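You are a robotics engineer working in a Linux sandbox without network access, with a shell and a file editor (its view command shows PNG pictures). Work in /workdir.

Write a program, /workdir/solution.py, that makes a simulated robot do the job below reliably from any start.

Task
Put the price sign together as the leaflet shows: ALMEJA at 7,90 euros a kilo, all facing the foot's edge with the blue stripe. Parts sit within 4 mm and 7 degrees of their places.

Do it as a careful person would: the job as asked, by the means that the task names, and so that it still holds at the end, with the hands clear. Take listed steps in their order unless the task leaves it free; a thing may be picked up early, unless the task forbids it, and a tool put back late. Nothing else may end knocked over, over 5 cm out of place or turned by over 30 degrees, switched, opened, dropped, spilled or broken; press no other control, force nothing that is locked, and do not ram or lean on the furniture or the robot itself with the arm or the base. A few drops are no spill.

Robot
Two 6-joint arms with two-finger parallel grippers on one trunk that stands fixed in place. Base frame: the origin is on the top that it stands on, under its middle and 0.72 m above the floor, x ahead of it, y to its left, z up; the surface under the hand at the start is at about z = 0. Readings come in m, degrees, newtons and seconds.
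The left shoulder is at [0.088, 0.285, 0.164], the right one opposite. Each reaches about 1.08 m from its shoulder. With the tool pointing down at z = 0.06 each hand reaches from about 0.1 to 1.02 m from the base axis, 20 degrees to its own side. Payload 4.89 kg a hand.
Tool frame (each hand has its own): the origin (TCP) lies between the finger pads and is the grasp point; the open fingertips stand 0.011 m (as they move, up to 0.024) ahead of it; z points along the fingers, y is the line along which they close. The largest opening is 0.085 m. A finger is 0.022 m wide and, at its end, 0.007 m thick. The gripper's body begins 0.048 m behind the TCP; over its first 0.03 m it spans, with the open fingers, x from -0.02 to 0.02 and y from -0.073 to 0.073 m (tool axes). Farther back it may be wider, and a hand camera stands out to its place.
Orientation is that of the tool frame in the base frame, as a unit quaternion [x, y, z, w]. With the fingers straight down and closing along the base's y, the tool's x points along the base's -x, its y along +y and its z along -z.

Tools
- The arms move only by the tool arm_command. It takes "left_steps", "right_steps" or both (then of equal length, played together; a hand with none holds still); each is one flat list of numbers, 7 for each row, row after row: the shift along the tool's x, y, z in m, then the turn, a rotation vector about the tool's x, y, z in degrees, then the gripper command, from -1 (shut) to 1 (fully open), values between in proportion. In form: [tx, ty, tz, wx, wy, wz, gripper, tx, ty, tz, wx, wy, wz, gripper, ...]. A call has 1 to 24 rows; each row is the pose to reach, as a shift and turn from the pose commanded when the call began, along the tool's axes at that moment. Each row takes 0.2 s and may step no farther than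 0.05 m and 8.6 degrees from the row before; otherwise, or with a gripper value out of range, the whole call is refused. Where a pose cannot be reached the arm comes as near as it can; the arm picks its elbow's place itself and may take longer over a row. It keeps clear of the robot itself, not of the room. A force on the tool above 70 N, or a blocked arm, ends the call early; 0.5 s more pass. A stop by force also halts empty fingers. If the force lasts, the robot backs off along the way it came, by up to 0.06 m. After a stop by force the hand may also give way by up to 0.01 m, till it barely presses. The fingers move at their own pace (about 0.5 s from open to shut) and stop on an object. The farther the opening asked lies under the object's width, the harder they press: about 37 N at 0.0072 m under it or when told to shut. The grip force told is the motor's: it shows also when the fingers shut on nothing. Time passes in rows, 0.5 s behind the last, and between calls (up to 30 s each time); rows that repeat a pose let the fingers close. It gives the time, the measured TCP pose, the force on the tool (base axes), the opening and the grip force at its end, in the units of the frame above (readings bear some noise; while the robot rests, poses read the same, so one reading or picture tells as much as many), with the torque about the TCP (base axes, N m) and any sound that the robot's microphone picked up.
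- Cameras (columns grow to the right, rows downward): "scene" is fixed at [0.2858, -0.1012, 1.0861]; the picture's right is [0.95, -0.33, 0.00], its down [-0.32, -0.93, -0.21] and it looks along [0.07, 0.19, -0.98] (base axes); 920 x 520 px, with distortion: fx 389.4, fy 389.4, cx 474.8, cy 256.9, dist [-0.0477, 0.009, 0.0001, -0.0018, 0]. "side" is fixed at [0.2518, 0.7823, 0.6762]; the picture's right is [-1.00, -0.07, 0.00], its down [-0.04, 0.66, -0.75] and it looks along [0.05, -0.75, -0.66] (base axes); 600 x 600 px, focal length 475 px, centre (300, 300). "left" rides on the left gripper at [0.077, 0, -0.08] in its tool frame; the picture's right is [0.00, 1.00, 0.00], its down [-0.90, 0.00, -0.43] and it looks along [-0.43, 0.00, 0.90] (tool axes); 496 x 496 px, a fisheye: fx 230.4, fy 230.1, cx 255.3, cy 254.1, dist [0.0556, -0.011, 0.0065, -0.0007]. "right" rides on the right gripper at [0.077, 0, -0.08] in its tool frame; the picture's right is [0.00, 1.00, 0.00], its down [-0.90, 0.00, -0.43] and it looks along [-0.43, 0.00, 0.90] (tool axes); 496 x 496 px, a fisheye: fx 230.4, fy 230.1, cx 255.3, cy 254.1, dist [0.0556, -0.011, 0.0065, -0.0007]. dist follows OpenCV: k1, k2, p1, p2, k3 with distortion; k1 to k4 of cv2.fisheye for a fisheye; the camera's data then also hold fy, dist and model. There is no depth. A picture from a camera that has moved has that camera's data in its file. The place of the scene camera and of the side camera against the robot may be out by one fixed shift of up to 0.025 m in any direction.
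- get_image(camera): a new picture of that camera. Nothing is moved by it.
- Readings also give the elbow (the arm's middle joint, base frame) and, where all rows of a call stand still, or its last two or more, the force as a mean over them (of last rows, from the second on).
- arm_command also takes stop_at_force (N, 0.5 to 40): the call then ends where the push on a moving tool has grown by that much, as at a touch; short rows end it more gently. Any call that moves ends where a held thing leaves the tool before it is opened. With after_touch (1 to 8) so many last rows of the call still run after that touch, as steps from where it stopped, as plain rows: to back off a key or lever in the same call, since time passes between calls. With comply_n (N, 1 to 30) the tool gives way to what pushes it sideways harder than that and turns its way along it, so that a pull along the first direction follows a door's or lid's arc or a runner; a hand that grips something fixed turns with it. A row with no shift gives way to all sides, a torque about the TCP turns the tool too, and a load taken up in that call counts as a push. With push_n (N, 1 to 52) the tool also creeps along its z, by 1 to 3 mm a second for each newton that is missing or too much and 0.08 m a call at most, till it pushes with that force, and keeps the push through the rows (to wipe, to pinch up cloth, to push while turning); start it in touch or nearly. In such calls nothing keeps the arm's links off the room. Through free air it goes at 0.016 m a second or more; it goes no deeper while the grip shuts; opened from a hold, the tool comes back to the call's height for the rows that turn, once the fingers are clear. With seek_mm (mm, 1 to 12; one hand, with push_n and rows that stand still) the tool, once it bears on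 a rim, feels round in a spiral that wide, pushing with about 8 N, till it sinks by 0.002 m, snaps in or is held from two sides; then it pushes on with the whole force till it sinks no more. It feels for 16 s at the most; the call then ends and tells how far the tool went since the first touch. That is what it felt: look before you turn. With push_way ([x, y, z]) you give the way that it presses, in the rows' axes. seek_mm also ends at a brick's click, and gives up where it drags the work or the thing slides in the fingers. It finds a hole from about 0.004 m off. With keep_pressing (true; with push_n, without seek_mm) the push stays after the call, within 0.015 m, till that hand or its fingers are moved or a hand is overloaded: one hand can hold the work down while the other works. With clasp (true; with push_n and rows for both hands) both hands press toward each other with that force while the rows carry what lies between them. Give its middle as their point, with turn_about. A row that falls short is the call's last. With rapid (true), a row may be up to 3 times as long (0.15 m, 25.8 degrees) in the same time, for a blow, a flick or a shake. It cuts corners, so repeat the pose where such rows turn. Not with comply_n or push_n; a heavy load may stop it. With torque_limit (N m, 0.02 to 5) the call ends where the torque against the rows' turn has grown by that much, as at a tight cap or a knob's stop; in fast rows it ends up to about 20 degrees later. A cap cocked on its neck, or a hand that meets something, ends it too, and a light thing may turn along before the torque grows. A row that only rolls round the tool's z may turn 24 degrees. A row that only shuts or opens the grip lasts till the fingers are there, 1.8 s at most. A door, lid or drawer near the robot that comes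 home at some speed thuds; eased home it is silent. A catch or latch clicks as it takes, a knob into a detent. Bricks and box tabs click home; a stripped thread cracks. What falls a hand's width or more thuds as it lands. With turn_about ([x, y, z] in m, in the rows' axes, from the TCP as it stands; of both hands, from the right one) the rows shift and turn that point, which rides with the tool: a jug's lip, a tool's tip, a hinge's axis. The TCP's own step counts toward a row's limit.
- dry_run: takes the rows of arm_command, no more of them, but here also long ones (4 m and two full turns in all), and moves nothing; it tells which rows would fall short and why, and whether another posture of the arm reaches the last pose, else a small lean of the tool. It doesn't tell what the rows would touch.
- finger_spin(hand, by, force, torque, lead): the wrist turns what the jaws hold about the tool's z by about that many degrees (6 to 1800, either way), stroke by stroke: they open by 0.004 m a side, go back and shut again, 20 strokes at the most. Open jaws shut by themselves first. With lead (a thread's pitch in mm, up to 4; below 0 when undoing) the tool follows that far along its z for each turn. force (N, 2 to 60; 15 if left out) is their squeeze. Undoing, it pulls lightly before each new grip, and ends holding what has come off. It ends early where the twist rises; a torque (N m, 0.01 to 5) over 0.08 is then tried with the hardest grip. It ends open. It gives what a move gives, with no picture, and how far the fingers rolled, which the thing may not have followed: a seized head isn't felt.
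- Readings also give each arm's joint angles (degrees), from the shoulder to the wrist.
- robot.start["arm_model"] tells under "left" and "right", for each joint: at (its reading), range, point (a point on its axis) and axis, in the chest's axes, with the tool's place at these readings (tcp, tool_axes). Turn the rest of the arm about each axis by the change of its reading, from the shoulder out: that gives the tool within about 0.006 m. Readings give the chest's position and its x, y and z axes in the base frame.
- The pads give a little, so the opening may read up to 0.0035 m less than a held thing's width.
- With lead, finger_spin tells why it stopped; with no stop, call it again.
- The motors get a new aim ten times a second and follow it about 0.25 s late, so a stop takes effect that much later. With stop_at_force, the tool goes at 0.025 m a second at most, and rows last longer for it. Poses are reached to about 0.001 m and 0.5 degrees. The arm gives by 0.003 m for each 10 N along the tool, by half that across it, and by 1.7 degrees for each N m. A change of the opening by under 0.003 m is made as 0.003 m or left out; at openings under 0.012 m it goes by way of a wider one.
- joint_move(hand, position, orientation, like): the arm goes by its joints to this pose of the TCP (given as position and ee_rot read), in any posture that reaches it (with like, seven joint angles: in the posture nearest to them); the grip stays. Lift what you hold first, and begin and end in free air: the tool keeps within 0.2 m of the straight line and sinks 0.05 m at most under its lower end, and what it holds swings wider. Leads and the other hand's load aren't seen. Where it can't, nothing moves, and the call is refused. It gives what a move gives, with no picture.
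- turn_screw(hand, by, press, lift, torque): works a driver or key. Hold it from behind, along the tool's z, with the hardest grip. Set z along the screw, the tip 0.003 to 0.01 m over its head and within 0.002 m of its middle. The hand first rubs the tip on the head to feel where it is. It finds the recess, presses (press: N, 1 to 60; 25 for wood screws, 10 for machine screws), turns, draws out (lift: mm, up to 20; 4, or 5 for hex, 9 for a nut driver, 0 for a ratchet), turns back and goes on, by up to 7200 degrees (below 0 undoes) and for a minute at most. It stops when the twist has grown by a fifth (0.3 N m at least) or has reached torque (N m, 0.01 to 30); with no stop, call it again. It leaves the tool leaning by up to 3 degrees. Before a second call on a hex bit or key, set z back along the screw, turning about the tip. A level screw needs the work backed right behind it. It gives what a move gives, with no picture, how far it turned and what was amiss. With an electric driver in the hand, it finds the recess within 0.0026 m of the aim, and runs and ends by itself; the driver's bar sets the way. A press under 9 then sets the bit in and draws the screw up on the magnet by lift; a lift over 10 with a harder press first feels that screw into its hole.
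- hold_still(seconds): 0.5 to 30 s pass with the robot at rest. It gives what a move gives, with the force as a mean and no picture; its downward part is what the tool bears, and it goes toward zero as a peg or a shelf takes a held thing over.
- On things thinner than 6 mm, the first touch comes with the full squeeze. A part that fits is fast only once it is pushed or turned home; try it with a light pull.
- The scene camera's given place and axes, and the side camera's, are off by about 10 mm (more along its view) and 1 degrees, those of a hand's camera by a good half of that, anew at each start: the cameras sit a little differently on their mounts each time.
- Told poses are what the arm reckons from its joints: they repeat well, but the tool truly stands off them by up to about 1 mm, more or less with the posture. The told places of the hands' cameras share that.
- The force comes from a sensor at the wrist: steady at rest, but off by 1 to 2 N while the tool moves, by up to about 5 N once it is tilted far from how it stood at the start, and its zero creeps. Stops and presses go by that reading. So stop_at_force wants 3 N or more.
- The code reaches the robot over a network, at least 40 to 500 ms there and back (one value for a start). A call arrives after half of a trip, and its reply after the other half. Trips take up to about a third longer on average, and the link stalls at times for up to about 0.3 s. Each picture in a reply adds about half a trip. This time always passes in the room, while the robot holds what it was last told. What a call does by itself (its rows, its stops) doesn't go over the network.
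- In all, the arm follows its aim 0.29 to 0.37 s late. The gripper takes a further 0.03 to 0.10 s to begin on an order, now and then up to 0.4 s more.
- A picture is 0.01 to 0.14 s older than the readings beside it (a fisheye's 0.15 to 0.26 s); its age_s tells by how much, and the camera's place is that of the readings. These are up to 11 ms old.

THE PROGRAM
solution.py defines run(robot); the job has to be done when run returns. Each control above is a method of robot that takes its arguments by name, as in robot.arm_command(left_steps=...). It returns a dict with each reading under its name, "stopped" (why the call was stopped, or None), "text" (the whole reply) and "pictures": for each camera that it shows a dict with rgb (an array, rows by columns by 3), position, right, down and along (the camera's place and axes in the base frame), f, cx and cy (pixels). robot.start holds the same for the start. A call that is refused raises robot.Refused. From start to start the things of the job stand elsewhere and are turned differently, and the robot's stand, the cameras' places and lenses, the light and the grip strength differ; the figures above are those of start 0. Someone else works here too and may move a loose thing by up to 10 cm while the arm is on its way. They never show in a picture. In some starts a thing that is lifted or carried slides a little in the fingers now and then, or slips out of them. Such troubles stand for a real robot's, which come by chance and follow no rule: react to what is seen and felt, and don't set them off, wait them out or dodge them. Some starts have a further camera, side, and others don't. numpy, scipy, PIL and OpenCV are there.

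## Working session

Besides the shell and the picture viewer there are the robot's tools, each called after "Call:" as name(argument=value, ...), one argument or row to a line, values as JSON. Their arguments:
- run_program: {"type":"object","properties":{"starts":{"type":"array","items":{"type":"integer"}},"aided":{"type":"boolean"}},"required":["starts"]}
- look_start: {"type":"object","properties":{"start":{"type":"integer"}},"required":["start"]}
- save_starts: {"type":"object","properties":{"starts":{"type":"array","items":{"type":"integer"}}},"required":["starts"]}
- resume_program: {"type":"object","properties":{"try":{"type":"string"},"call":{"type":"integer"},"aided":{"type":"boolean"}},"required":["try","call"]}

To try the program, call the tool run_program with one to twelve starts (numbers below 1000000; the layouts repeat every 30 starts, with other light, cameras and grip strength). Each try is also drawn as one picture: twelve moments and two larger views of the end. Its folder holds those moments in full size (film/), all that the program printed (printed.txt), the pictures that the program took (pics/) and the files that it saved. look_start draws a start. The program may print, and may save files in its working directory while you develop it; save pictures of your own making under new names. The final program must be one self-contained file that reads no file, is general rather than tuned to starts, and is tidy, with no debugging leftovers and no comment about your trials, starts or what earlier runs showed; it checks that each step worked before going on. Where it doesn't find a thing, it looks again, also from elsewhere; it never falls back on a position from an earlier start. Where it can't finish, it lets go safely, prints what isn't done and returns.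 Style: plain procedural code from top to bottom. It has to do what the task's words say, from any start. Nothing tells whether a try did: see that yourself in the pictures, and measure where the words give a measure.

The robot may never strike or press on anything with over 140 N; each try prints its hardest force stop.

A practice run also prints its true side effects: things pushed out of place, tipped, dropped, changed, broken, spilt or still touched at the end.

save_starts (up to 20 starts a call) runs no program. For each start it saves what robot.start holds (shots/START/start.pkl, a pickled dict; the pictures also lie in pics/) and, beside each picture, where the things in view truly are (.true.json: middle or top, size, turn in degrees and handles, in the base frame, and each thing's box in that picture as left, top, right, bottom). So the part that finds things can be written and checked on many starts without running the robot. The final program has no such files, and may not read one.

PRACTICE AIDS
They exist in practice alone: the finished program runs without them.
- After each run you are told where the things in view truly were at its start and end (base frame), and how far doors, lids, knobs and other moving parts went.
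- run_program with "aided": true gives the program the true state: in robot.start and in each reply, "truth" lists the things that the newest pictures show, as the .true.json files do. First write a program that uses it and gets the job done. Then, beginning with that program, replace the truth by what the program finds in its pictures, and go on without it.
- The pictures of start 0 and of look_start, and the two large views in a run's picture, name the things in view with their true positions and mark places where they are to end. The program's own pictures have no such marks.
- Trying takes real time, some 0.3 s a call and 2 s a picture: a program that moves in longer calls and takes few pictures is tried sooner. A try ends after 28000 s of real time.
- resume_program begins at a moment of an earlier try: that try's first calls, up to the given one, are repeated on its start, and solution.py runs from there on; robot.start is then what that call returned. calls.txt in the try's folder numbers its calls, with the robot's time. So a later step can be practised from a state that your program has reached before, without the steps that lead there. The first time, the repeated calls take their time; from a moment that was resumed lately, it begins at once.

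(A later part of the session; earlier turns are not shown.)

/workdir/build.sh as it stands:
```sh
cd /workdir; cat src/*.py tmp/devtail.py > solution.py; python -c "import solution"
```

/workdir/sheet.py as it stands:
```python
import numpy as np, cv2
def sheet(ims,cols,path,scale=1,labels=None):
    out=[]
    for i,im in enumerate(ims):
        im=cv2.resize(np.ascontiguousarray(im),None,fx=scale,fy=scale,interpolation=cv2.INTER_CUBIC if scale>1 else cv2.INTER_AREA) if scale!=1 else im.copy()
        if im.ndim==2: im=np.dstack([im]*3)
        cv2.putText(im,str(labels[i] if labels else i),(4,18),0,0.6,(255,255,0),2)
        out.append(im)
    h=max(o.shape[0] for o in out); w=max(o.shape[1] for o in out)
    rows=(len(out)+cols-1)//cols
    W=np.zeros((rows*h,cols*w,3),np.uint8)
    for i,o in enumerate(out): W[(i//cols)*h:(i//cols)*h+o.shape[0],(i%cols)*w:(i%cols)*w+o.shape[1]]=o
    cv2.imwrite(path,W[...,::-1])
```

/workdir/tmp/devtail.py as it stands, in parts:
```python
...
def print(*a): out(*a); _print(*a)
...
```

```bash
cd /workdir && cat src/g_plan.py src/h_survey.py
```

```text
# ---------------------------------------------------------------- planning grips

# Where a part may be pinched (mm): the axis along which the fingers close, its width there, and places for the fingertips.
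PINCHES = {
    "stem": [(0, 24, grid([0], (-4, -1.5, 1.5, 4), (52.5,))), (0, 24, grid([0], (-3, 3), (18, 32, 73, 87))),
             (1, 12, grid([0], [0], (20, 42, 63, 85)))],
    "holder": [(1, 13, grid((-68, -22, 0, 22, 68), [16.7], (60, 70))), (2, 17.6, grid((-60, -30, 0, 30, 60), (-13, -7), [32.8])),
               (2, 62, grid((-68, -32, 32, 68), [13], [55])), (0, 32.4, grid([0], (2, 8), [12]))],
    "plate": [(1, 6, grid((-65, -35, 0, 35, 65), [0], (25, 33))), (2, 46, grid((-45, 0, 45), (-1.2, 1.2), [23]))],
    "tile": [(1, 6, grid([0], [0], (18, 44, 52))), (0, 41, grid([0], (-1.2, 1.2), (22, 38, 54)))],
}
PLAY = 0.012            # how much wider than the part the fingers open
STAND_OFF = 0.045       # how far from its grip the hand starts the approach
HANDOVER_COST = 2.0
RISE = 0.07             # how far a part is lifted straight up, and lowered straight down


def grips_on(kind):
    """All sound grips on a part: the tool's pose in the part's frame, the width, and a cost for a weak hold."""
    grips = []
    for axis, width, places in PINCHES[kind]:
        pads = grid(np.arange(-10, 11, 2), (1.5 - width / 2, width / 2 - 1.5), np.arange(-35, 0, 2)) / 1000
        pads[:, 2] += fingertip(width / 1000)
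        approach = np.array([moved(shift(z=-back), gripper_balls(width / 1000 + PLAY)) for back in (0, 0.015, 0.03)])
        across = pose(axes=np.roll(np.eye(3), axis - 1, axis=0))
        for place, angle, flip in itertools.product(places / 1000, range(0, 360, 15), (0, 180)):
            G = pose(place) @ across @ turn("y", angle) @ turn("z", flip) @ shift(z=-fingertip(width / 1000))
            touching = box_distance(BULKS[kind], apply(G, pads)) < 0.0001
            area = 4 * min(touching[pads[:, 1] < 0].sum(), touching[pads[:, 1] > 0].sum())
            if area >= 60 and (box_distance(BULKS[kind], apply(G, approach[..., :3])) - approach[..., 3]).min() > 0.001:
                lever = norm(apply(G, pads[touching]).mean(0) - middle_of(kind))
                grips.append(SimpleNamespace(pose=G, width=width / 1000, cost=(50 + 2500 * lever) / area))
    return grips


GRIPS = {kind: grips_on(kind) for kind in PINCHES}


def lean_cost(tool):
    return 0.4 * np.arccos(np.clip(-tool[2, 2], -1, 1)) ** 2


def usable_grips(grips, T, things, wanted):
    """Of the wanted pairs of a hand and an index into grips, those that are free for a part at this pose:
    to come, to go and to lift it. Maps each such pair to a cost."""
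    usable, trunk = {}, np.vstack([MAST_BALLS, *BASE_BALLS.values()])
    for index, grip in enumerate(grips):
        tool = T @ grip.pose
        way = [tool @ shift(z=-back) for back in (0, 0.012, 0.026, STAND_OFF)] + [shift(z=up) @ tool for up in (0.025, RISE)]
        reach = {hand: [joints_for(hand, way[k]) for k in (0, 3, 5)]
                 for hand in HANDS if (hand, index) in wanted and tool[2, 2] < 0.1}
        reach = {hand: joints for hand, joints in reach.items() if all(q is not None for q in joints)}
        if reach:
            wide = gripper_balls(grip.width + PLAY)
            balls = np.array([moved(step, wide) for step in way])
            gaps = np.minimum(thing_gaps(things, balls), ball_gaps(balls, trunk) - 0.015)
            room = min(gaps[:, :PAD_BALLS].min(), gaps[:, PAD_BALLS:].min() - 0.0005)
            for hand, joints in reach.items() if room > 0.0012 else ():
                arm_room = arm_gaps(hand, joints, wide[-BODY_BALLS:], things, trunk[:1]).min()
                if arm_room > 0.008:
                    usable[hand, index] = grip.cost + lean_cost(tool) + strain(joints[0]) + 0.0008 / room + 0.008 / arm_room
    return usable


def hands_clear(first, second, margin=0.009):
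    """Whether two hands with these grips on one part can each come and go."""
    for still, moving in ((first, second), (second, first)):
        way = np.array([moved(moving.pose @ shift(z=-back), gripper_balls(moving.width + PLAY)) for back in (0, 0.02, STAND_OFF)])
        if ball_gaps(way, moved(still.pose, gripper_balls(still.width))).min() < margin:
            return False
    return True


def meeting_pose(grips, things):
    """A pose in the air at which both hands can hold a part with these grips, or None."""
    left, right = (grips[hand].pose for hand in HANDS)
    across = unit(apply(left, np.array([0, 0, -0.2])) - apply(right, np.array([0, 0, -0.2])))
    level = pose(axes=Rotation.align_vectors([[0, 1, 0]], [across])[0].as_matrix()) @ pose(-(left + right)[:3, 3] / 2)
    poses = [shift(x, 0, z) @ turn("z", yaw) @ turn("x", bank) @ turn("y", roll) @ level
             for x, z, yaw, bank, roll in grid((0.3, 0.38), (0.3, 0.36), (0, -30, 30), (0, -25, 25), range(0, 360, 30))]
    for T in sorted(poses, key=lambda T: lean_cost(T @ left) + lean_cost(T @ right))[:200]:
        joints = {hand: [joints_for(hand, T @ grips[hand].pose @ shift(z=-back)) for back in (0, STAND_OFF)] for hand in HANDS}
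        if all(q is not None for hand in HANDS for q in joints[hand]):
            bodies = {hand: gripper_balls(grips[hand].width)[-BODY_BALLS:] for hand in HANDS}
            if all(arm_gaps(hand, joints[hand], bodies[hand], things,
                            body_balls(OTHER[hand], joints[OTHER[hand]][0], bodies[OTHER[hand]])).min() > 0.025 for hand in HANDS):
                return T
    return None


def plan_carry(cell, name, goals, handover=True):
    """How to get a part to one of these poses: the hand and the grip to take it with, which goal, and
    if that grip does not suit the goal, the other hand's grip and where the hands meet."""
    things, grips = without(resting(cell), name), list(GRIPS[kind_of(name)])
    holders = [hand for hand, (held, _) in cell.held.items() if held == name]
    if holders:
        grips.append(SimpleNamespace(pose=inv(cell.held[holders[0]][1]), width=cell.held_width[holders[0]], cost=0))
        starts = {(holders[0], len(grips) - 1): 0}
    else:
        starts = usable_grips(grips, cell.things[name], things, set(itertools.product(HANDS, range(len(grips)))))
    starts = {key: cost + 0.3 * cell.failures * cell.random.random() for key, cost in starts.items()}

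    direct = [(starts[key] + cost, key, goal) for goal, T in enumerate(goals)
              for key, cost in usable_grips(grips, T, things, starts).items()]
    best, plan = np.inf, None
    if direct:
        best, (hand, index), goal = min(direct)
        plan = SimpleNamespace(hand=hand, grip=grips[index], goal=goal, second_grip=None)
    if starts and handover and best > min(starts.values()) + HANDOVER_COST:
        everything = set(itertools.product(HANDS, range(len(GRIPS[kind_of(name)]))))
        ends = [(key, cost, goal) for goal, T in enumerate(goals) for key, cost in usable_grips(grips, T, things, everything).items()]
        pairs = sorted((cost + end_cost + HANDOVER_COST, key, end_key, goal) for key, cost in starts.items()
                       for end_key, end_cost, goal in ends if key[0] != end_key[0])
        clear = (pair for pair in pairs if pair[0] < best and hands_clear(grips[pair[1][1]], grips[pair[2][1]]))
        for _, (hand, index), (taker, second), goal in itertools.islice(clear, 40):
            meeting = meeting_pose({hand: grips[index], taker: grips[second]}, things)
            if meeting is not None:
                return SimpleNamespace(hand=hand, grip=grips[index], goal=goal, second_grip=grips[second], meeting=meeting)
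    return plan


# ---------------------------------------------------------------- taking stock

SURVEY = ((0.44, -0.33, 70), (0.30, -0.04, 0), (0.27, -0.12, -100), (0.42, -0.36, -55))     # the right tool's x, y, yaw
SURVEY_HEIGHT = 0.32
FOUND = 0.35            # the agreement from which a thing counts as seen
SNUG = leeway(1.5, 2)
IN_SLEEVE = leeway(1.5, 5, 1, 2)
IN_SEAT = leeway(1, 0.5, 0.7, 1.5)


def look_over_table(cell):
    """Pictures of the whole table from above, by both hands. After a failure they are taken from other places."""
    cell.overview = []
    for hand in HANDS[::-1]:
        park(cell, OTHER[hand])
        for x, y, yaw in SURVEY + cell.random.uniform(-1, 1, (4, 3)) * [0.03, 0.05, 25] * (cell.failures > 1):
            T = shift(x, y, SURVEY_HEIGHT + 0.06 * (hand in cell.held)) @ turn("z", yaw) @ TOOL_DOWN
            if try_travel(cell, hand, MIRROR[hand] @ T @ MIRROR[hand]):
                cell.overview.append(look(cell, hand, at_held=False))
    park(cell, HANDS[0])


def locate(cell, name, poses, spread, blurs, needed=FOUND):
    """Notes a thing at the best of these poses if the overview bears that out. Tells whether it does."""
    score, T = best_fit(cell, cell.overview, name, resting(cell), poses, spread, blurs)
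    note("locate", name, score, len(poses))
    if score > needed:
        cell.things[name] = T
    return score > needed


def search(cell, name, also=()):
    """Looks for a thing all over the table, and at these poses."""
    kind = kind_of(name)
    poses = guesses(cell, cell.overview, name, resting(cell), 1 if kind == "holder" else 3) + list(also)
    return locate(cell, name, poses, ON_TABLE if kind in FLAT else LOOSE, (20, 12, 8) * (kind == "leaflet") + COARSE)


def place_of(cell, name):
    """Where a part belongs, given where the part that takes it truly is."""
    parent, place, _ = STEPS[name]
    T = cell.things[parent] @ place
    return pose(T[:3, 3], cell.things["foot"][:3, :3]) if parent == "stem" else T


def sits_well(cell, name):
    distance, angle = apart(place_of(cell, name) @ pose(middle_of(name)), cell.things[name] @ pose(middle_of(name)))
    return distance < 0.0035 and angle < 5


def survey(cell):
    """Finds all things anew, and which of the parts that were set in still sit in their places."""
    look_over_table(cell)
    before, were_seated = dict(cell.things), cell.seated
    in_hand = {name: before[name] for name, _ in cell.held.values()}
    if not before:
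        rough = {}
        for name in FLAT:
            rough[name] = guesses(cell, cell.overview, name, rough, 1)[0]
        fit(cell, cell.overview, rough, dict.fromkeys(FLAT, ON_TABLE), COARSE, SLACK, MOUNTS)
    cell.things, cell.seated, cell.faced = dict(in_hand), {"foot"}, cell.faced & {*in_hand, *were_seated}
    for name in (*FLAT, "leaflet"):
        if not search(cell, name, [before[name]] if name in before else []):
            cell.things, cell.seated = before, were_seated
            raise Lost(f"the {name} is not to be seen")

    for name, (parent, _, _) in STEPS.items():
        if name in were_seated and parent in cell.seated:
            carried_along = cell.things["foot"] @ inv(before["foot"]) @ before[name]
            hidden = name == "stem" and "holder" in were_seated
            if locate(cell, name, [carried_along], IN_SEAT, (2.5, *FINE), 0.15 if name == "stem" else 0.25) or hidden:
                cell.things.setdefault(name, carried_along)
                cell.seated |= {name} if sits_well(cell, name) else set()
    cell.faced &= set(cell.things)

    if "holder" not in cell.things:
        search(cell, "holder")
    for block, sleeves, floor in (("plate block", PLATE_SLEEVES, 10), ("tile block", TILE_SLEEVES, 12)):
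        for index, (x, y) in enumerate(sleeves):
            T = cell.things[block] @ shift(x / 1000, y / 1000, floor / 1000)
            names = ("yellow plate", "ALMEJA plate") if block == "plate block" else ("kg tile", f"unread {index} tile")
            any(locate(cell, name, [T], IN_SLEEVE, (2.5, *FINE), 0.3) for name in names if name not in cell.things)
    for name in ("yellow plate", "stem", "ALMEJA plate"):
        if name not in cell.things:
            search(cell, name)


def calibrate(cell):
    """Close looks from several sides, with the overview, tell how the cameras sit on the hands."""
    views = list(cell.overview)
    for hand in HANDS:
        park(cell, OTHER[hand])
        for side in (-1, 1):
            views.append(look_at(cell, hand, "foot", centre_of(cell, "foot"), [(side, 0, 1.2)]))
    leeways = {name: leeway(5, 0.01, 0.5, 3) if name in FLAT else SNUG for name in without(cell.things, "leaflet")}
    fit(cell, views, cell.things, leeways, (4, 2.5, *FINE), SLACK, MOUNTS)


# ---------------------------------------------------------------- reading the print

# The strokes of the figures on the black tiles, in mm from the top left of the face.
FIGURES = {
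    "0": [[(19, 8), (11, 11), (8, 24), (11, 37), (19, 40), (27, 37), (30, 24), (27, 11), (19, 8)]],
    "9": [[(29, 22), (18, 27), (9, 24), (8, 14), (18, 8), (27, 12), (30, 24), (27, 36), (18, 40), (9, 36)]],
    "4": [[(25, 41), (25, 8), (6, 32), (33, 32)]],
    "7": [[(5, 12), (21, 12), (12, 31)], [(30, 28), (29, 35)]],
    "2": [[(6, 15), (10, 11), (17, 11), (19, 17), (6, 31), (20, 31)], [(30, 28), (29, 35)]],
}


def face_picture(cell, view, name, T):
    """The front of a tile or plate at this pose, a pixel for each mm, or None if the view does not show it well."""
    low, high = SHAPES[kind_of(name)][0]
    heights, widths = np.arange(high[2] - 0.003, low[2] + 0.002, -0.001), np.arange(low[0] + 0.002, high[0] - 0.001, 0.001)
    points = apply(T, grid(heights, [low[1]], widths)[:, ::-1])
    camera = camera_of(cell, view)
    pixels = project(view.lens, apply(inv(camera), points)).reshape(len(heights), -1, 2)
    area = cv2.contourArea(pixels[[0, 0, -1, -1], [0, -1, -1, 0]].astype(np.float32))
    shown = in_sight(camera, points[::7], view.robot, without(cell.things, name)).mean()
    return sample(view.image, pixels)[..., 1] if area > 0.25 * len(points) and shown > 0.8 else None


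def figure_on(picture):
    """The figure that a tile's face shows, or None if that is not clear."""
    likeness = {}
    for figure, strokes in FIGURES.items():
        drawn = cv2.polylines(np.zeros_like(picture), [np.array(stroke) for stroke in strokes], False, 1, 6)
        likeness[figure] = cv2.matchTemplate(picture, cv2.GaussianBlur(drawn, (0, 0), 1.5)[3:-3, 2:-2], cv2.TM_CCOEFF_NORMED).max()
    second, best = sorted(likeness, key=likeness.get)[-2:]
    note("figure", best, float(likeness[best]), second, float(likeness[second]))
    return best if likeness[best] > max(0.65, likeness[second] + 0.04) else None


def facing(T, point):
    """A tile's or plate's pose, turned round if need be so that its front is toward this point."""
    return T if apply(inv(T), point)[1] < 0 else T @ turn("z", 180)


def read_face(cell, view, name):
    """Notes which face of a tile or plate bears its print, and names a black tile by its figure."""
    T = facing(cell.things[name], camera_of(cell, view)[:3, 3])
    picture = face_picture(cell, view, name, T)
    if picture is None:
        return
    printed = np.ptp(np.percentile(picture[5:-5, 5:-5], (10, 90))) > 35
    note("print", name, float(np.ptp(np.percentile(picture[5:-5, 5:-5], (10, 90)))))
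    cell.things[name] = T if printed else T @ turn("z", 180)
    cell.faced.add(name)
    figure = figure_on(picture) if printed and name.startswith("unread") else None
    if figure is not None and f"{figure} tile" not in cell.things:
        cell.things[f"{figure} tile"] = cell.things.pop(name)
        cell.faced.add(f"{figure} tile")


def look_at_print(cell, name):
    """Looks at the face of a tile or plate that should bear its print, and reads all of that kind in sight."""
    if name not in cell.faced:
        cell.things[name] = facing(cell.things[name], 0.2 * UP)
    target = centre_of(cell, name)
    hand = "left" if target[1] > 0 else "right"
    park(cell, OTHER[hand])
    view = look_at(cell, hand, name, target, [from_side(cell.things[name], 0, -1, 0) + 0.9 * UP], 0.18)
    alike = [other for other in cell.things if kind_of(other) == kind_of(name) and other not in cell.seated]
    refit(cell, [view], dict.fromkeys(alike, leeway(1.5, 2, 0.7)), (2.5, *FINE))
    confirm(cell, [view], name)
    for other in alike:
        if other not in cell.faced or other.startswith("unread"):
            read_face(cell, view, other)


def find_part(cell, name):
    """Makes sure that a part's pose is known, with its front the right way round."""
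    if colour_of(name) == "black":
        unread = [other for other in cell.things if other.startswith("unread")]
        for other in 2 * sorted(unread, key=lambda other: cell.things[other][0, 3]):
            if name not in cell.things and other in cell.things:
                look_at_print(cell, other)
    if name not in cell.things and not (kind_of(name) == "tile" and search(cell, name)):
        raise Lost(f"the {name} is not to be seen")
    if kind_of(name) in ("tile", "plate") and name not in cell.faced:
        look_at_print(cell, name)
        if name not in cell.faced:
            raise Trouble(f"the face of the {name} is not to be seen")
```

```bash
cd /workdir && cat src/i_do.py tmp/devtail.py dev.py
```

```text
# ---------------------------------------------------------------- keeping track

IN_HAND = leeway(5, 8)


def refit(cell, views, leeways, blurs):
    """Fits things to these views, and keeps what is known of the holds in step."""
    fit(cell, views, cell.things, leeways, blurs, SLACK)
    for hand, (name, _) in cell.held.items():
        cell.held[hand] = name, inv(cell.tool[hand]) @ cell.things[name]


def confirm(cell, views, name):
    seen = agreement(cell, views, name, cell.things)
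    note("confirm", name, seen.whole, seen.least)
    if seen.whole < 0.18 or seen.least < 0.12:
        raise Lost(f"the {name} is not where it should be")


def check_surroundings(cell, views):
    """Makes sure that none of the large things in sight has been moved."""
    for name in {*FLAT, "holder"} & set(resting(cell)):
        scene = dict(cell.things)
        fit(cell, views, scene, {name: SNUG}, (4, 2.5, 1.5, 1))
        seen = agreement(cell, views, name, scene)
        if seen.points > 80:
            note("around", name, seen.whole, seen.least)
        if seen.points > 80 and seen.whole < 0.15:
            raise Lost(f"the {name} has been moved")


def track_held(cell, views, hand):
    """Finds how a part sits in the fingers, where it may have slid or turned."""
    name, in_tool = cell.held[hand]
    refit(cell, views, {name: IN_HAND}, (4, 2.5, *FINE))
    seen = agreement(cell, views, name, cell.things)
    if seen.least < 0.4:
        pads = shift(z=fingertip(cell.width[hand]) - 0.008)
        slides = [cell.tool[hand] @ pads @ shift(x, 0, z) @ turn("y", angle) @ inv(pads) @ in_tool
                  for x, z, angle in grid((-0.009, 0, 0.009), (-0.009, 0, 0.009), (-36, -18, 0, 18, 36))]
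        score, T = best_fit(cell, views, name, cell.things, slides, IN_HAND, COARSE)
        if score > seen.whole + 0.05:
            cell.things[name] = T
            refit(cell, views, {name: IN_HAND}, FINE)
    note("held", name, to_twist(cell.held[hand][1] @ inv(in_tool)))
    confirm(cell, views, name)


def track_sign(cell, views, part=None):
    """Fits the sign as far as it is built, with the part that is on its way in."""
    before = cell.things["foot"]
    fit(cell, views, cell.things, {"foot": leeway(2, 0.01, 0.3, 1)}, (4, 2.5, *FINE), SLACK)
    for name in cell.seated - {"foot"}:
        cell.things[name] = cell.things["foot"] @ inv(before) @ cell.things[name]
    leeways = {**dict.fromkeys(cell.seated, IN_SEAT), "foot": leeway(0.5, 0.01, 0.3, 0.3)}
    refit(cell, views, {**leeways, **({part: SNUG} if part else {})}, (2.5, *FINE))
    confirm(cell, views, "holder" if "holder" in cell.seated else "foot")


# ---------------------------------------------------------------- handling

STEM_TURNS = [pose(middle_of("stem")) @ turn("x", over) @ turn("z", about) @ pose(-middle_of("stem"))
              for over, about in grid((0, 180), (0, 180))]


def close_on(cell, hand, name, grip):
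    """From the stand-off, goes in and shuts the fingers on a part."""
    tool = cell.things[name] @ grip.pose
    glide(cell, hand, tool @ shift(z=-STAND_OFF))
    short = feel(cell, hand, tool, 0.005, 5)
    if short < 0.003:
        set_grip(cell, hand, 0)
        note("closed", name, short, cell.width[hand], grip.width)
        if -0.0035 < cell.width[hand] - grip.width < 0.003:
            cell.held_width[hand] = cell.width[hand]
            return
    set_grip(cell, hand, max(grip.width, cell.width[hand] * (short < 0.003)) + PLAY)
    glide(cell, hand, tool @ shift(z=-STAND_OFF))
    raise Lost(f"the {hand} hand did not get the {name}")


def let_go(cell, hand):
    """Opens the fingers and backs away."""
    del cell.held[hand]
    set_grip(cell, hand, cell.held_width[hand] + PLAY)
    glide(cell, hand, cell.tool[hand] @ shift(z=-STAND_OFF), 0.012)


def pick_up(cell, hand, name, grip):
    tool = cell.things[name] @ grip.pose
    set_grip(cell, hand, grip.width + PLAY)
    go_to(cell, hand, tool @ shift(z=-STAND_OFF), [tool, shift(z=RISE) @ tool])
    views = [look(cell, hand)]
    refit(cell, views, {name: leeway(1.5, 2, 0.7)}, (2.5, *FINE))
    confirm(cell, views, name)
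    check_surroundings(cell, views)
    close_on(cell, hand, name, grip)
    cell.held[hand] = name, inv(grip.pose)
    if feel(cell, hand, shift(z=0.02) @ cell.tool[hand], 0.004, 15) > 0.004:
        let_go(cell, hand)
        raise Lost(f"the {name} does not come free")
    glide(cell, hand, shift(z=RISE - 0.02) @ cell.tool[hand])


def hand_over(cell, giver, name, plan):
    """The other hand takes the part in the air."""
    taker, grip = OTHER[giver], plan.second_grip
    go_to(cell, giver, plan.meeting @ plan.grip.pose)
    set_grip(cell, taker, grip.width + PLAY)
    travel(cell, taker, plan.meeting @ grip.pose @ shift(z=-STAND_OFF))
    track_held(cell, [look(cell, hand) for hand in HANDS], giver)
    if not hands_clear(SimpleNamespace(pose=inv(cell.held[giver][1]), width=plan.grip.width), grip, 0.004):
        raise Trouble(f"the {name} has slid in the fingers")
    close_on(cell, taker, name, grip)
    cell.held[taker] = name, inv(cell.tool[taker]) @ cell.things[name]
    let_go(cell, giver)
    park(cell, giver)


def fetch(cell, name, goals, handover=True):
    """Gets a part into a hand, in a grip that suits one of these poses. Returns the hand and that pose's index."""
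    plan = plan_carry(cell, name, goals, handover)
    if plan is None:
        raise Lost(f"there is no free grip on the {name}")
    note("plan", name, plan, cell.things[name], goals[plan.goal])
    if plan.hand not in cell.held:
        pick_up(cell, plan.hand, name, plan.grip)
    if plan.second_grip is None:
        return plan.hand, plan.goal
    hand_over(cell, plan.hand, name, plan)
    return OTHER[plan.hand], plan.goal


def set_aside(cell, name):
    """Sets a part down, turned as it is, on a bare patch of the table away from where it is now."""
    bare = top_view(cell, cell.overview, "grey", 0.002, resting(cell)) < -0.4
    room = cv2.distanceTransform(bare.astype(np.uint8), cv2.DIST_L2, 5) * MAP_STEP
    spots = grid(MAP_X[::6], MAP_Y[::6], [0])[room[::6, ::6].ravel() > norm(extent_of(name)) / 2 + 0.01]
    spots = spots[np.argsort(norm(spots - centre_of(cell, name), axis=1))][:24:3]
    balls = moved(cell.things[name], part_balls(name))
    underneath = centre_of(cell, name) * [1, 1, 0] + UP * (balls[:, 2] - balls[:, 3]).min()
    goals = [pose(spot - underneath) @ cell.things[name] for spot in spots]
    hand, goal = fetch(cell, name, goals, handover=False)
    tool = goals[goal] @ inv(cell.held[hand][1])
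    go_to(cell, hand, shift(z=RISE) @ tool, [tool])
    feel(cell, hand, shift(z=-0.006) @ tool, 0.004, 4)
    let_go(cell, hand)


def put_in(cell, hand, name):
    """Brings the held part over its place, lines it up under the other hand's eye, and sets it in."""
    parent, _, depth = STEPS[name]
    watcher = OTHER[hand]

    def over_place(height):
        return place_of(cell, name) @ shift(z=height) @ inv(cell.held[hand][1])

    way = [over_place(0), over_place(RISE), over_place(0) @ shift(z=-STAND_OFF)]
    go_to(cell, hand, way[1], way)
    mouth = apply(place_of(cell, name), 0.015 * UP)
    sides = [[from_side(cell.things["foot"], x, y, 0.7) for y in (-1, 1)] for x in (-0.6, 0.6)]
    views = [look_at(cell, watcher, parent, mouth, sides[0], 0.18, way), look(cell, hand)]
    track_held(cell, views, hand)
    track_sign(cell, views, name)
    check_surroundings(cell, views)
    note("high", name, to_twist(inv(place_of(cell, name)) @ cell.things[name]))
    distance, angle = apart(way[0], over_place(0))
    if distance > 0.01 or angle > 7:
        raise Trouble(f"the {name} has slid in the fingers")

    glide(cell, hand, over_place(RISE))
    try:
        if feel(cell, hand, over_place(depth + 0.007), 0.005, 4) > 0.003:
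            raise Trouble(f"the {name} met something above its place")
        views = [look(cell, watcher), look_at(cell, watcher, parent, mouth, sides[1], 0.18, way), look(cell, hand)]
        track_held(cell, views, hand)
        track_sign(cell, views, name)
        note("low", name, to_twist(inv(place_of(cell, name)) @ cell.things[name]))
        glide(cell, hand, over_place(depth + 0.005))
        short = feel(cell, hand, over_place(-0.003), 0.002, 4)
        note("in", name, short, to_twist(inv(place_of(cell, name)) @ cell.things[name]))
        if short > 0.006:
            raise Trouble(f"the {name} did not go in")
    except Trouble:
        if hand in cell.held:
            glide(cell, hand, shift(z=way[1][2, 3] - cell.tool[hand][2, 3]) @ cell.tool[hand], 0.01)
        raise
    let_go(cell, hand)
    cell.seated.add(name)
    views = [look(cell, watcher), look(cell, hand)]
    track_sign(cell, views, name)
    confirm(cell, views, name)
    note("done", name, to_twist(inv(place_of(cell, name)) @ cell.things[name]))
    if not sits_well(cell, name):
        raise Lost(f"the {name} does not sit well")


def holder_covers_stem(cell):
    lifted = np.array([moved(shift(z=up) @ cell.things["stem"], part_balls("stem")) for up in np.linspace(0.01, RISE, 5)])
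    return thing_gaps({"holder": cell.things["holder"]}, lifted).min() < 0.003


def assemble(cell, name):
    turns = STEM_TURNS if name == "stem" else [np.eye(4)]
    goals = [place_of(cell, name) @ T for T in turns]
    if name == "stem" and not cell.held and "holder" in cell.things:
        if "stem" not in cell.things or holder_covers_stem(cell) or plan_carry(cell, name, goals) is None:
            set_aside(cell, "holder")
            survey(cell)
    find_part(cell, name)
    hand, goal = fetch(cell, name, goals)
    cell.held[hand] = name, cell.held[hand][1] @ inv(turns[goal])
    cell.things[name] = cell.tool[hand] @ cell.held[hand][1]
    put_in(cell, hand, name)


def check_sign(cell):
    """A last look at the whole sign from the front."""
    front = from_side(cell.things["foot"], 0, -1, 0.7)
    hand = "left" if centre_of(cell, "foot")[1] + 0.2 * front[1] > 0 else "right"
    park(cell, OTHER[hand])
    views = [look_at(cell, hand, "holder", centre_of(cell, "holder") + 0.02 * UP, [front], 0.22)]
    track_sign(cell, views)
    for name in STEPS:
        if name != "stem":
            confirm(cell, views, name)
        note("final", name, to_twist(inv(place_of(cell, name)) @ cell.things[name]))
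        if not sits_well(cell, name):
            raise Lost(f"the {name} does not sit well")


# ---------------------------------------------------------------- the job

def build_sign(cell):
    """Goes through the steps, and takes stock again when one fails. Tells whether the sign is done."""
    calibrated, lost, failures_in_all = False, True, 0
    while cell.failures < 6 and failures_in_all < 16:
        try:
            if lost:
                survey(cell)
                lost = False
            if not calibrated:
                calibrate(cell)
                calibrated = True
            missing = [name for name in STEPS if name not in cell.seated]
            if not missing:
                check_sign(cell)
                return True
            assemble(cell, missing[0])
            cell.failures = 0
        except (Trouble, cell.robot.Refused) as trouble:
            note("TROUBLE")
            print(f"Trying again: {trouble}.")
            cell.failures, failures_in_all = cell.failures + 1, failures_in_all + 1
            lost = lost or isinstance(trouble, Lost) or cell.failures % 3 == 0
    return False


def withdraw(cell, hand):
    """Puts down what the hand still holds, and parks it."""
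    try:
        if hand in cell.held:
            set_aside(cell, cell.held[hand][0])
        park(cell, hand)
    except (Trouble, cell.robot.Refused) as trouble:
        print(f"The {hand} hand is not parked: {trouble}.")


def run(robot):
    cell = new_cell(robot)
    for hand in HANDS:
        glide(cell, hand, shift(z=max(0, SURVEY_HEIGHT + 0.02 - cell.tool[hand][2, 3])) @ cell.tool[hand])
    done = build_sign(cell)
    for hand in sorted(HANDS, key=lambda hand: hand not in cell.held):
        withdraw(cell, hand)
    missing = [name for name in STEPS if name not in cell.seated]
    print("The sign is put together." if done else f"Not done: {', '.join(missing) or 'the last check of the sign'}.")


# ======== dev only
import pickle, time, traceback
PEND=[]; LOG=[]; CELL=[]; NP=[0]; NCALL=[0]
OUT=[]; _print=print
def out(*a): OUT.append(' '.join(map(str,a)))
def print(*a): out(*a); _print(*a)
def _fmt(a):
    if isinstance(a,float): return f"{a:.4g}"
    if isinstance(a,np.ndarray) and a.shape==(6,): return str(np.round(np.r_[a[:3]*1000,np.degrees(a[3:])],1).tolist())
    return str(a)
def _grip(g,T):
    t=T@g.pose; return f"w{g.width*1000:.0f} at{np.round(apply(g.pose,np.array([0,0,fingertip(g.width)]))*1000).astype(int)} lean{np.degrees(np.arccos(-t[2,2])):.0f}"
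def note(tag,*a):
    if tag=='locate' and len(a[0].split())>1 and 'ALM' not in a[0]: return
    if tag=='faces': LOG.append((tag,a)); return
    if tag=='plan':
        n,p,T,G=a; out(f'#{NCALL[0]} plan',n,p.hand,_grip(p.grip,T),'=>' if p.second_grip else '->',_grip(p.second_grip or p.grip,G)); return
    LOG.append(('note',(NCALL[0],tag,a)))
    if tag=='locate': PEND.append(f'{a[0]}:{a[1]:.2f}'); return
    if tag in('confirm','around'): PEND.append(f'{"~"*(tag=="around")}{a[0]}:{a[1]:.2f}/{a[2]:.2f}'); return
    out(f'#{NCALL[0]}',tag,*map(_fmt,a),*PEND); PEND.clear()
_look=look
def look(cell,hand,**k):
    v=_look(cell,hand,**k); v.n=NP[0]; NP[0]+=1
    ok,buf=cv2.imencode('.png',v.lens['rgb']); 
    LOG.append(('view',dict(n=v.n,hand=hand,png=buf,cam={k:x for k,x in v.lens.items() if k!='rgb'},tool=dict(cell.tool),joints=dict(cell.joints),width=dict(cell.width),robot=v.robot)))
    return v
_fit=fit
def fit(cell,views,things,leeways,blurs,slack=None,mounts=None):
    before=dict(things); m=dict(cell.mount); s=[v.slack for v in views]
    _fit(cell,views,things,leeways,blurs,slack,mounts)
    if things is cell.things or mounts is not None:
        LOG.append(('fit',dict(call=NCALL[0],views=[v.n for v in views],before=before,after=dict(things),leeways=leeways,blurs=blurs,mount0=m,mount=dict(cell.mount),slack0=s,slack=[v.slack for v in views],held=dict(cell.held))))
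class Proxy:
    def __init__(s,r): s.r=r; s.start=r.start; s.Refused=r.Refused
    def __getattr__(s,k):
        def f(**kw):
            r=getattr(s.r,k)(**kw); NCALL[0]+=1
            if r.get('stopped') and 'as was asked' not in r['stopped']: print(f'#{NCALL[0]} STOP',r.get('stopped')[:70])
            LOG.append(('call',dict(n=NCALL[0],k=k,kw={a:b for a,b in kw.items() if 'steps' not in a},text=r.get('text'),truth=r.get('truth') if k=='get_image' else None)))
            for l in (r.get('text') or '').split('\n'):
                if any(w in l for w in('ound','lick','hud','heard')): print(f'#{NCALL[0]} SOUND',l[:100])
            return r
        return f
_run=run
def run(robot):
    t=time.process_time()
    try: _run(Proxy(robot))
    except Exception: print(*PEND); print(traceback.format_exc()[-500:])
    print('cpu',round(time.process_time()-t),'pics',NP[0],'calls',NCALL[0])
    pickle.dump(LOG,open('log.pkl','wb')); open('notes.txt','w').write('\n'.join(OUT)+'\n')
import glob,pickle,numpy as np,cv2,sys,time,copy,os
from sheet import sheet
exec(compile(''.join(open(f).read() for f in sorted(glob.glob('/workdir/src/*.py'))),'sol','exec'),globals())
def reply_of(v):
    r={}
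    for h in HANDS:
        r[h+'_position']=v['tool'][h][:3,3]; r[h+'_ee_rot']=Rotation.from_matrix(v['tool'][h][:3,:3]).as_quat()
        r[h+'_joint angles']=np.insert(np.degrees(v['joints'][h]),2,0); r[h+'_gripper_width']=v['width'][h]
    r['pictures']={v['hand']:v['cam']}; return r
def load_views(V):
    rb=SimpleNamespace(start=reply_of(V[0])); cell=new_cell(rb); views=[]
    for v in V:
        rb.get_image=lambda camera: reply_of(v); take_readings(cell,reply_of(v))
        views.append(look(cell,v['hand']))
    return cell,views
def load_survey(s):
    V=pickle.load(open(f'/workdir/runs/007_start{s}/survey.pkl','rb')); cell,views=load_views(V)
    return cell,views,{t['name']:t for v in V for t in v['truth']}
def overlay(cell,view,things,names=None,scale=1,box=None,gamma=0.8):
    im=cv2.resize((255*(view.lens['rgb']/255.)**gamma).astype(np.uint8),None,fx=scale,fy=scale,interpolation=cv2.INTER_CUBIC)
    for n in names or things:
        P,_,_,o=visible_edges(cell,view,n,things)
        uv=project(view.lens,apply(inv(camera_of(cell,view))@things[n],P))
        for u,k in zip((uv+0.5)*scale-0.5,o): cv2.circle(im,(int(u[0]*16),int(u[1]*16)),10,(0,255,0) if k else (255,0,255),-1,cv2.LINE_AA,4)
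    return im if box is None else im[int(box[1]*scale):int(box[3]*scale),int(box[0]*scale):int(box[2]*scale)]
def crop(cell,view,things,name,size=300,r=None,draw=True):
    c=project(view.lens,apply(inv(camera_of(cell,view))@things[name],middle_of(name)))
    d=norm(apply(things[name],middle_of(name))-camera_of(cell,view)[:3,3]); r=r or max(20,0.65*norm(extent_of(name))/d*230)
    sc=size/(2*r); im=overlay(cell,view,things if draw else {},scale=sc)
    return cv2.getRectSubPix(im,(size,size),tuple(float(x) for x in c*sc))
def classes(view):
    pal=dict(table=(160,110,60),grey=(200,200,200),black=(0,120,0),blue=(0,0,255),red=(255,0,0),yellow=(255,255,0))
    return np.clip(sum(view.colours[k][...,None]*np.array(c) for k,c in pal.items()),0,255).astype(np.uint8)
def load_log(run):
    d=glob.glob(f'/workdir/runs/{run}*')[0] if not os.path.isdir(f'/workdir/runs/{run}') else f'/workdir/runs/{run}'
    L=pickle.load(open(d+'/log.pkl','rb')); return SimpleNamespace(all=L,views=[x for t,x in L if t=='view'],fits=[x for t,x in L if t=='fit'],calls=[x for t,x in L if t=='call'],faces=[x[0] for t,x in L if t=='faces'],dir=d)
def log_views(L,ns):
    V=[]
    for n in ns:
        v=dict(L.views[n]); v['cam']=dict(v['cam'],rgb=cv2.imdecode(v['png'],1)); V.append(v)
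    return load_views(V)
def log_fit(L,k,after=True):
    f=L.fits[k]; cell,views=log_views(L,f['views']); cell.mount=dict(f['mount' if after else 'mount0']); cell.things=dict(f['after' if after else 'before']); cell.held=dict(f['held'])
    for h in cell.held: cell.held_width[h]=cell.width[h]
    for v,s in zip(views,f['slack' if after else 'slack0']): v.slack=s
    return cell,views,f
def show_fits(L,ks,name=None,size=400,cols=4,r=None,draw=True):
    ims=[];lab=[]
    for k in ks:
        cell,views,f=log_fit(L,k); n=name or list(f['leeways'])[-1]
        for v,i in zip(views,f['views']): ims.append(crop(cell,v,cell.things,n,size,r,draw)); lab.append(f'f{k} v{i} {v.hand[0]}')
    sheet(ims,cols,'/workdir/tmp/s.png',1,lab)
def list_fits(L):
    for k,f in enumerate(L.fits): print(k,'#',f['call'],f['views'],list(f['leeways'])[-1],len(f['leeways']))
def edge_report(items,name,minn=25):
    """items: list of (cell,view,things)"""
    G={}
    for cell,v,things in items:
        e=visible_edges(cell,v,name,things)
        if len(e[0])<6: continue
        f,s,bt,_=edge_evidence(cell,v,name,things[name],e,1.2)
        for p,a,fi,si,j in zip(e[0],e[1],f,s,bt[:,:3]):
            ax=int(np.argmax(a)); k=tuple(['xyz'[ax]]+[round(p[i]*1000,1) for i in range(3) if i!=ax])
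            G.setdefault(k,[]).append((fi,si,np.delete(j,ax)))
    for k in sorted(G):
        F,S,J=map(np.array,zip(*G[k])); d=np.zeros(2)
        if len(F)<minn: continue
        for b in (1.2,1,0.8,0.6,0.5,0.5):
            c=S*np.exp(-0.5*((F-(J@d)[:,None])/b)**2); w=1/(c.sum(1)+0.08)
            A=J.T@(J*(w*c.sum(1))[:,None])+np.eye(2)*1e6; d=np.linalg.solve(A,J.T@(w*(c*F).sum(1)))
        sd=np.sqrt(np.diag(np.linalg.inv(A)))*1000
        if sd.max()<0.35: print('  ',k[0],k[1:],'->',np.round(np.array(k[1:])+d*1000,1),'sd',sd.round(2),len(F))
```

```bash
cd /workdir && sh build.sh && cp -r src bak/src_012 && echo ok
```

```text
ok
```

Call:
run_program(
  starts=[0,1,2,3],
  aided=true,
)

```text
start 0: the program ran to its end; ended at 376 s after 126 calls; force stops 3, the hardest at 96 N; side effects: none; picture: runs/012_start0/film.png
truly, at the start (base frame, m): sign foot middle [0.311, 0.051, 0.02], turned -175.0 degrees; sign stem middle [0.246, -0.069, 0.006], turned -124.0 degrees; tile holder middle [0.208, -0.255, 0.039], turned -61.0 degrees; clam name plate middle [0.432, -0.229, 0.033], turned -91.0 degrees; seven tile middle [0.307, 0.22, 0.044], turned -63.0 degrees; nine tile middle [0.383, 0.258, 0.044], turned -63.0 degrees; zero tile middle [0.198, 0.248, 0.044], turned -63.0 degrees; kilo tile middle [0.274, 0.286, 0.044], turned -63.0 degrees; leaflet middle [0.575, 0.195, 0.133], turned -102.0 degrees; two tile middle [0.35, 0.324, 0.044], turned -63.0 degrees; mussel name plate middle [0.347, -0.227, 0.033], turned -91.0 degrees; plate block middle [0.337, -0.227, 0.02], turned -91.0 degrees; tile block middle [0.29, 0.253, 0.011], turned -63.0 degrees
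truly, at the end (base frame, m): sign foot middle [0.325, 0.101, 0.02], turned 159.0 degrees; sign stem middle [0.322, 0.094, 0.065], turned 159.0 degrees; tile holder middle [0.324, 0.1, 0.136], turned 159.0 degrees; clam name plate middle [0.432, -0.229, 0.033], turned -91.0 degrees; seven tile middle [0.302, 0.236, 0.044], turned -71.0 degrees; nine tile middle [0.382, 0.264, 0.044], turned -71.0 degrees; zero tile middle [0.198, 0.281, 0.044], turned -72.0 degrees; kilo tile middle [0.278, 0.306, 0.044], turned -71.0 degrees; two tile middle [0.359, 0.334, 0.044], turned -71.0 degrees; leaflet middle [0.575, 0.195, 0.133], turned -102.0 degrees; mussel name plate middle [0.347, -0.227, 0.033], turned -91.0 degrees; plate block middle [0.337, -0.227, 0.02], turned -91.0 degrees; tile block middle [0.29, 0.272, 0.011], turned -71.0 degrees
Trying again: the face of the ALMEJA plate is not to be seen.
Trying again: the face of the ALMEJA plate is not to be seen.
Trying again: the face of the ALMEJA plate is not to be seen.
#119 STOP stopped in row 24 (left hand): the force on the tool passed its limit 
Trying again: the left hand did not arrive.
#122 STOP stopped in row 4 (left hand): the force on the tool passed its limit a
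Trying again: the left hand did not arrive.
#124 STOP stopped in row 10 (left hand): the force on the tool passed its limit 
Trying again: the left hand did not arrive.
Not done: holder, ALMEJA plate, 7 tile, 9 tile, 0 tile, kg tile.
cpu 66 pics 39 calls 126

start 1: the program ran to its end; ended at 925 s after 332 calls; force stops 0; side effects: none; picture: runs/012_start1/film.png
truly, at the start (base frame, m): sign foot middle [0.256, -0.053, 0.02], turned -178.0 degrees; sign stem middle [0.182, -0.15, 0.006], turned -87.0 degrees; tile holder middle [0.227, -0.22, 0.043], turned 112.0 degrees; clam name plate middle [0.378, -0.396, 0.033], turned -105.0 degrees; seven tile middle [0.244, 0.101, 0.044], turned -75.0 degrees; nine tile middle [0.326, 0.123, 0.044], turned -75.0 degrees; zero tile middle [0.143, 0.15, 0.044], turned -75.0 degrees; kilo tile middle [0.225, 0.173, 0.044], turned -75.0 degrees; leaflet middle [0.613, -0.149, 0.133], turned -93.0 degrees; two tile middle [0.307, 0.195, 0.044], turned -75.0 degrees; mussel name plate middle [0.296, -0.373, 0.033], turned -105.0 degrees
truly, at the end (base frame, m): sign foot middle [0.256, -0.053, 0.02], turned -178.0 degrees; sign stem middle [0.257, -0.06, 0.065], turned 2.0 degrees; tile holder middle [0.256, -0.053, 0.136], turned -178.0 degrees; clam name plate middle [0.256, -0.036, 0.146], turned -178.0 degrees; seven tile middle [0.325, -0.067, 0.199], turned -177.0 degrees; nine tile middle [0.279, -0.069, 0.199], turned -178.0 degrees; zero tile middle [0.234, -0.071, 0.199], turned -177.0 degrees; kilo tile middle [0.19, -0.073, 0.199], turned -178.0 degrees; mussel name plate middle [0.296, -0.373, 0.033], turned -105.0 degrees; plate block middle [0.286, -0.37, 0.02], turned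 -105.0 degrees; leaflet middle [0.613, -0.149, 0.133], turned -93.0 degrees; two tile middle [0.306, 0.195, 0.044], turned -75.0 degrees
Trying again: the right hand did not get the stem.
Trying again: the 0 tile did not go in.
The sign is put together.
cpu 150 pics 97 calls 332

start 2: the program ran to its end; ended at 962 s after 316 calls; force stops 0; side effects: none; picture: runs/012_start2/film.png
truly, at the start (base frame, m): sign foot middle [0.203, -0.052, 0.02], turned -33.0 degrees; sign stem middle [0.396, -0.074, 0.006], turned -115.0 degrees; tile holder middle [0.245, -0.303, 0.036], turned -93.0 degrees; clam name plate middle [0.378, -0.352, 0.033], turned -93.0 degrees; seven tile middle [0.377, 0.131, 0.044], turned -95.0 degrees; nine tile middle [0.462, 0.124, 0.044], turned -95.0 degrees; zero tile middle [0.299, 0.212, 0.044], turned -95.0 degrees; kilo tile middle [0.383, 0.205, 0.044], turned -95.0 degrees; leaflet middle [0.594, -0.14, 0.133], turned -91.0 degrees; two tile middle [0.468, 0.198, 0.044], turned -95.0 degrees; mussel name plate middle [0.297, -0.348, 0.033], turned -93.0 degrees; tile block middle [0.38, 0.168, 0.011], turned -95.0 degrees; four tile middle [0.292, 0.139, 0.044], turned -95.0 degrees; plate block middle [0.283, -0.347, 0.02], turned -93.0 degrees
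truly, at the end (base frame, m): sign foot middle [0.203, -0.052, 0.02], turned -33.0 degrees; sign stem middle [0.207, -0.046, 0.065], turned -33.0 degrees; tile holder middle [0.204, -0.052, 0.136], turned -32.0 degrees; clam name plate middle [0.195, -0.066, 0.146], turned -32.0 degrees; seven tile middle [0.156, -0.001, 0.199], turned -32.0 degrees; nine tile middle [0.194, -0.025, 0.199], turned -32.0 degrees; zero tile middle [0.218, 0.274, 0.003], turned 70.0 degrees; kilo tile middle [0.384, 0.205, 0.044], turned -95.0 degrees; mussel name plate middle [0.297, -0.348, 0.033], turned -93.0 degrees; two tile middle [0.469, 0.198, 0.044], turned -95.0 degrees; leaflet middle [0.594, -0.14, 0.133], turned -91.0 degrees; plate block middle [0.283, -0.347, 0.02], turned -93.0 degrees; tile block middle [0.381, 0.168, 0.011], turned -95.0 degrees
Trying again: the stem did not go in.
#223 STOP stopped in row 5 (left hand): the held thing left the tool; the comman
Trying again: the 0 tile slipped out of the left hand.
Trying again: the holder is not where it should be.
Trying again: the holder is not to be seen.
Trying again: the stem is not to be seen.
Trying again: the left hand did not arrive.
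#313 STOP stopped in row 10 (left hand): the held thing left the tool; the comma
Trying again: the left hand did not arrive.
Not done: stem, holder, ALMEJA plate, 7 tile, 9 tile, 0 tile, kg tile.
cpu 141 pics 97 calls 316

start 3: the program ran to its end; ended at 1110 s after 390 calls; force stops 1, the hardest at 89 N; side effects: none; picture: runs/012_start3/film.png
truly, at the start (base frame, m): sign foot middle [0.251, 0.035, 0.02], turned -151.0 degrees; sign stem middle [0.259, -0.093, 0.006], turned -94.0 degrees; tile holder middle [0.056, -0.231, 0.017], turned -92.0 degrees; clam name plate middle [0.377, -0.287, 0.033], turned -101.0 degrees; seven tile middle [0.361, 0.212, 0.044], turned -98.0 degrees; nine tile middle [0.445, 0.2, 0.044], turned -98.0 degrees; zero tile middle [0.287, 0.296, 0.044], turned -98.0 degrees; kilo tile middle [0.371, 0.285, 0.044], turned -98.0 degrees; leaflet middle [0.618, -0.03, 0.133], turned -88.0 degrees; two tile middle [0.455, 0.274, 0.044], turned -98.0 degrees; mussel name plate middle [0.293, -0.271, 0.033], turned -101.0 degrees
truly, at the end (base frame, m): sign foot middle [0.25, 0.035, 0.02], turned -151.0 degrees; sign stem middle [0.254, 0.029, 0.065], turned 29.0 degrees; tile holder middle [0.251, 0.035, 0.136], turned -151.0 degrees; clam name plate middle [0.242, 0.05, 0.146], turned -152.0 degrees; seven tile middle [0.318, 0.052, 0.199], turned -151.0 degrees; nine tile middle [0.278, 0.031, 0.199], turned -152.0 degrees; zero tile middle [0.219, 0.314, 0.003], turned 109.0 degrees; kilo tile middle [0.071, 0.04, 0.003], turned -26.0 degrees; two tile middle [0.456, 0.274, 0.044], turned -97.0 degrees; mussel name plate middle [0.294, -0.271, 0.033], turned -101.0 degrees; tile block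 middle [0.367, 0.248, 0.011], turned -97.0 degrees; four tile middle [0.278, 0.222, 0.044], turned -98.0 degrees; plate block middle [0.285, -0.269, 0.02], turned -101.0 degrees
Trying again: the stem did not go in.
Trying again: the 0 tile has slid in the fingers.
Trying again: the holder does not sit well.
Trying again: the holder is not where it should be.
Trying again: the holder is not where it should be.
Trying again: there is no free grip on the stem.
Trying again: the holder is not where it should be.
#387 STOP stopped in row 5 (right hand): the force on the tool passed its limit 
#387 SOUND heard: thud, thud, thud
Trying again: the right hand did not arrive.
Not done: stem, holder, ALMEJA plate, 7 tile, 9 tile, 0 tile, kg tile.
cpu 170 pics 124 calls 390
```

```bash
cd /workdir && cat runs/012_start0/notes.txt; ls runs/012_start0; python -c "
from PIL import Image
im=Image.open('runs/012_start0/film.png'); print(im.size)"
```

```text
#34 plan stem right w24 at[ 0  2 52] lean30 -> w24 at[ 0  2 52] lean60
#41 closed stem 0.0001165 0.0241 0.024 foot:0.63 leaflet:0.71 holder:0.67 ALMEJA plate:0.37 stem:0.81 stem:0.72/0.43 ~holder:0.65/0.67 ~plate block:0.49/0.44 ~foot:0.64/0.35
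#48 held stem [-2.9, 0.2, 4.4, -0.5, -3.3, 1.8]
#48 high stem [0.1, -0.5, 65.0, 1.5, -0.5, -1.7] stem:0.43/0.29 foot:0.65/0.64 ~holder:0.53/0.54 ~plate block:0.73/0.68 ~tile block:0.67/0.57 ~foot:0.65/0.64
#55 held stem [1.0, -0.2, -3.6, 0.2, 1.6, -0.8]
#55 low stem [-0.6, -1.1, 38.7, -2.0, 0.4, 0.4] stem:0.45/0.36 foot:0.67/0.65
#57 in stem 0.003553 [-0.1, 0.0, 0.5, 0.2, 0.1, 0.4]
#61 done stem [-0.2, 0.1, 1.0, 0.2, 0.2, 0.9] foot:0.68/0.62 stem:0.39/0.36
#61 plan holder right w13 at[-68  17  70] lean59 -> w13 at[-68  17  70] lean0
#68 closed holder 0.0003092 0.0129 0.013 holder:0.62/0.63 ~holder:0.59/0.60
#77 held holder [0.9, -0.4, 2.0, 0.7, -0.5, 0.2]
#77 high holder [1.2, 1.4, 70.7, -0.5, -0.5, 0.3] holder:0.71/0.68 foot:0.62/0.62 ~plate block:0.69/0.50 ~tile block:0.61/0.57 ~foot:0.62/0.62
#84 held holder [-0.1, -0.1, -0.5, -0.1, 0.0, -0.2]
#84 low holder [-0.7, -0.9, 32.3, 0.3, 0.1, -0.2] holder:0.74/0.67 foot:0.62/0.60
#86 in holder 0.005078 [-0.9, -0.0, 1.9, 0.1, 0.0, 0.3]
#90 done holder [-0.2, 0.7, 2.0, 0.0, 0.1, 0.6] holder:0.67/0.63 holder:0.67/0.63
#93 TROUBLE ALMEJA plate:0.41/0.41
Trying again: the face of the ALMEJA plate is not to be seen.
#95 TROUBLE ALMEJA plate:0.44/0.44
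Trying again: the face of the ALMEJA plate is not to be seen.
#97 TROUBLE ALMEJA plate:0.43/0.43
Trying again: the face of the ALMEJA plate is not to be seen.
#117 plan holder left w32 at[ 0  8 12] lean17 => w13 at[ 0 17 60] lean0
#119 STOP stopped in row 24 (left hand): the force on the tool passed its limit 
#119 TROUBLE foot:0.38 leaflet:0.77 stem:0.16 holder:0.00 holder:0.36 ALMEJA plate:0.45
Trying again: the left hand did not arrive.
#119 plan holder left w18 at[-30  -7  33] lean32 => w13 at[ 0 17 60] lean0
#122 STOP stopped in row 4 (left hand): the force on the tool passed its limit a
#122 TROUBLE
Trying again: the left hand did not arrive.
#122 plan holder left w18 at[-30  -7  33] lean51 => w13 at[ 0 17 60] lean0
#124 STOP stopped in row 10 (left hand): the force on the tool passed its limit 
#124 TROUBLE
Trying again: the left hand did not arrive.
Not done: holder, ALMEJA plate, 7 tile, 9 tile, 0 tile, kg tile.
cpu 66 pics 39 calls 126
calls.txt
film
film.png
log.pkl
notes.txt
pics
printed.txt
solution.py
(1280, 1000)
```

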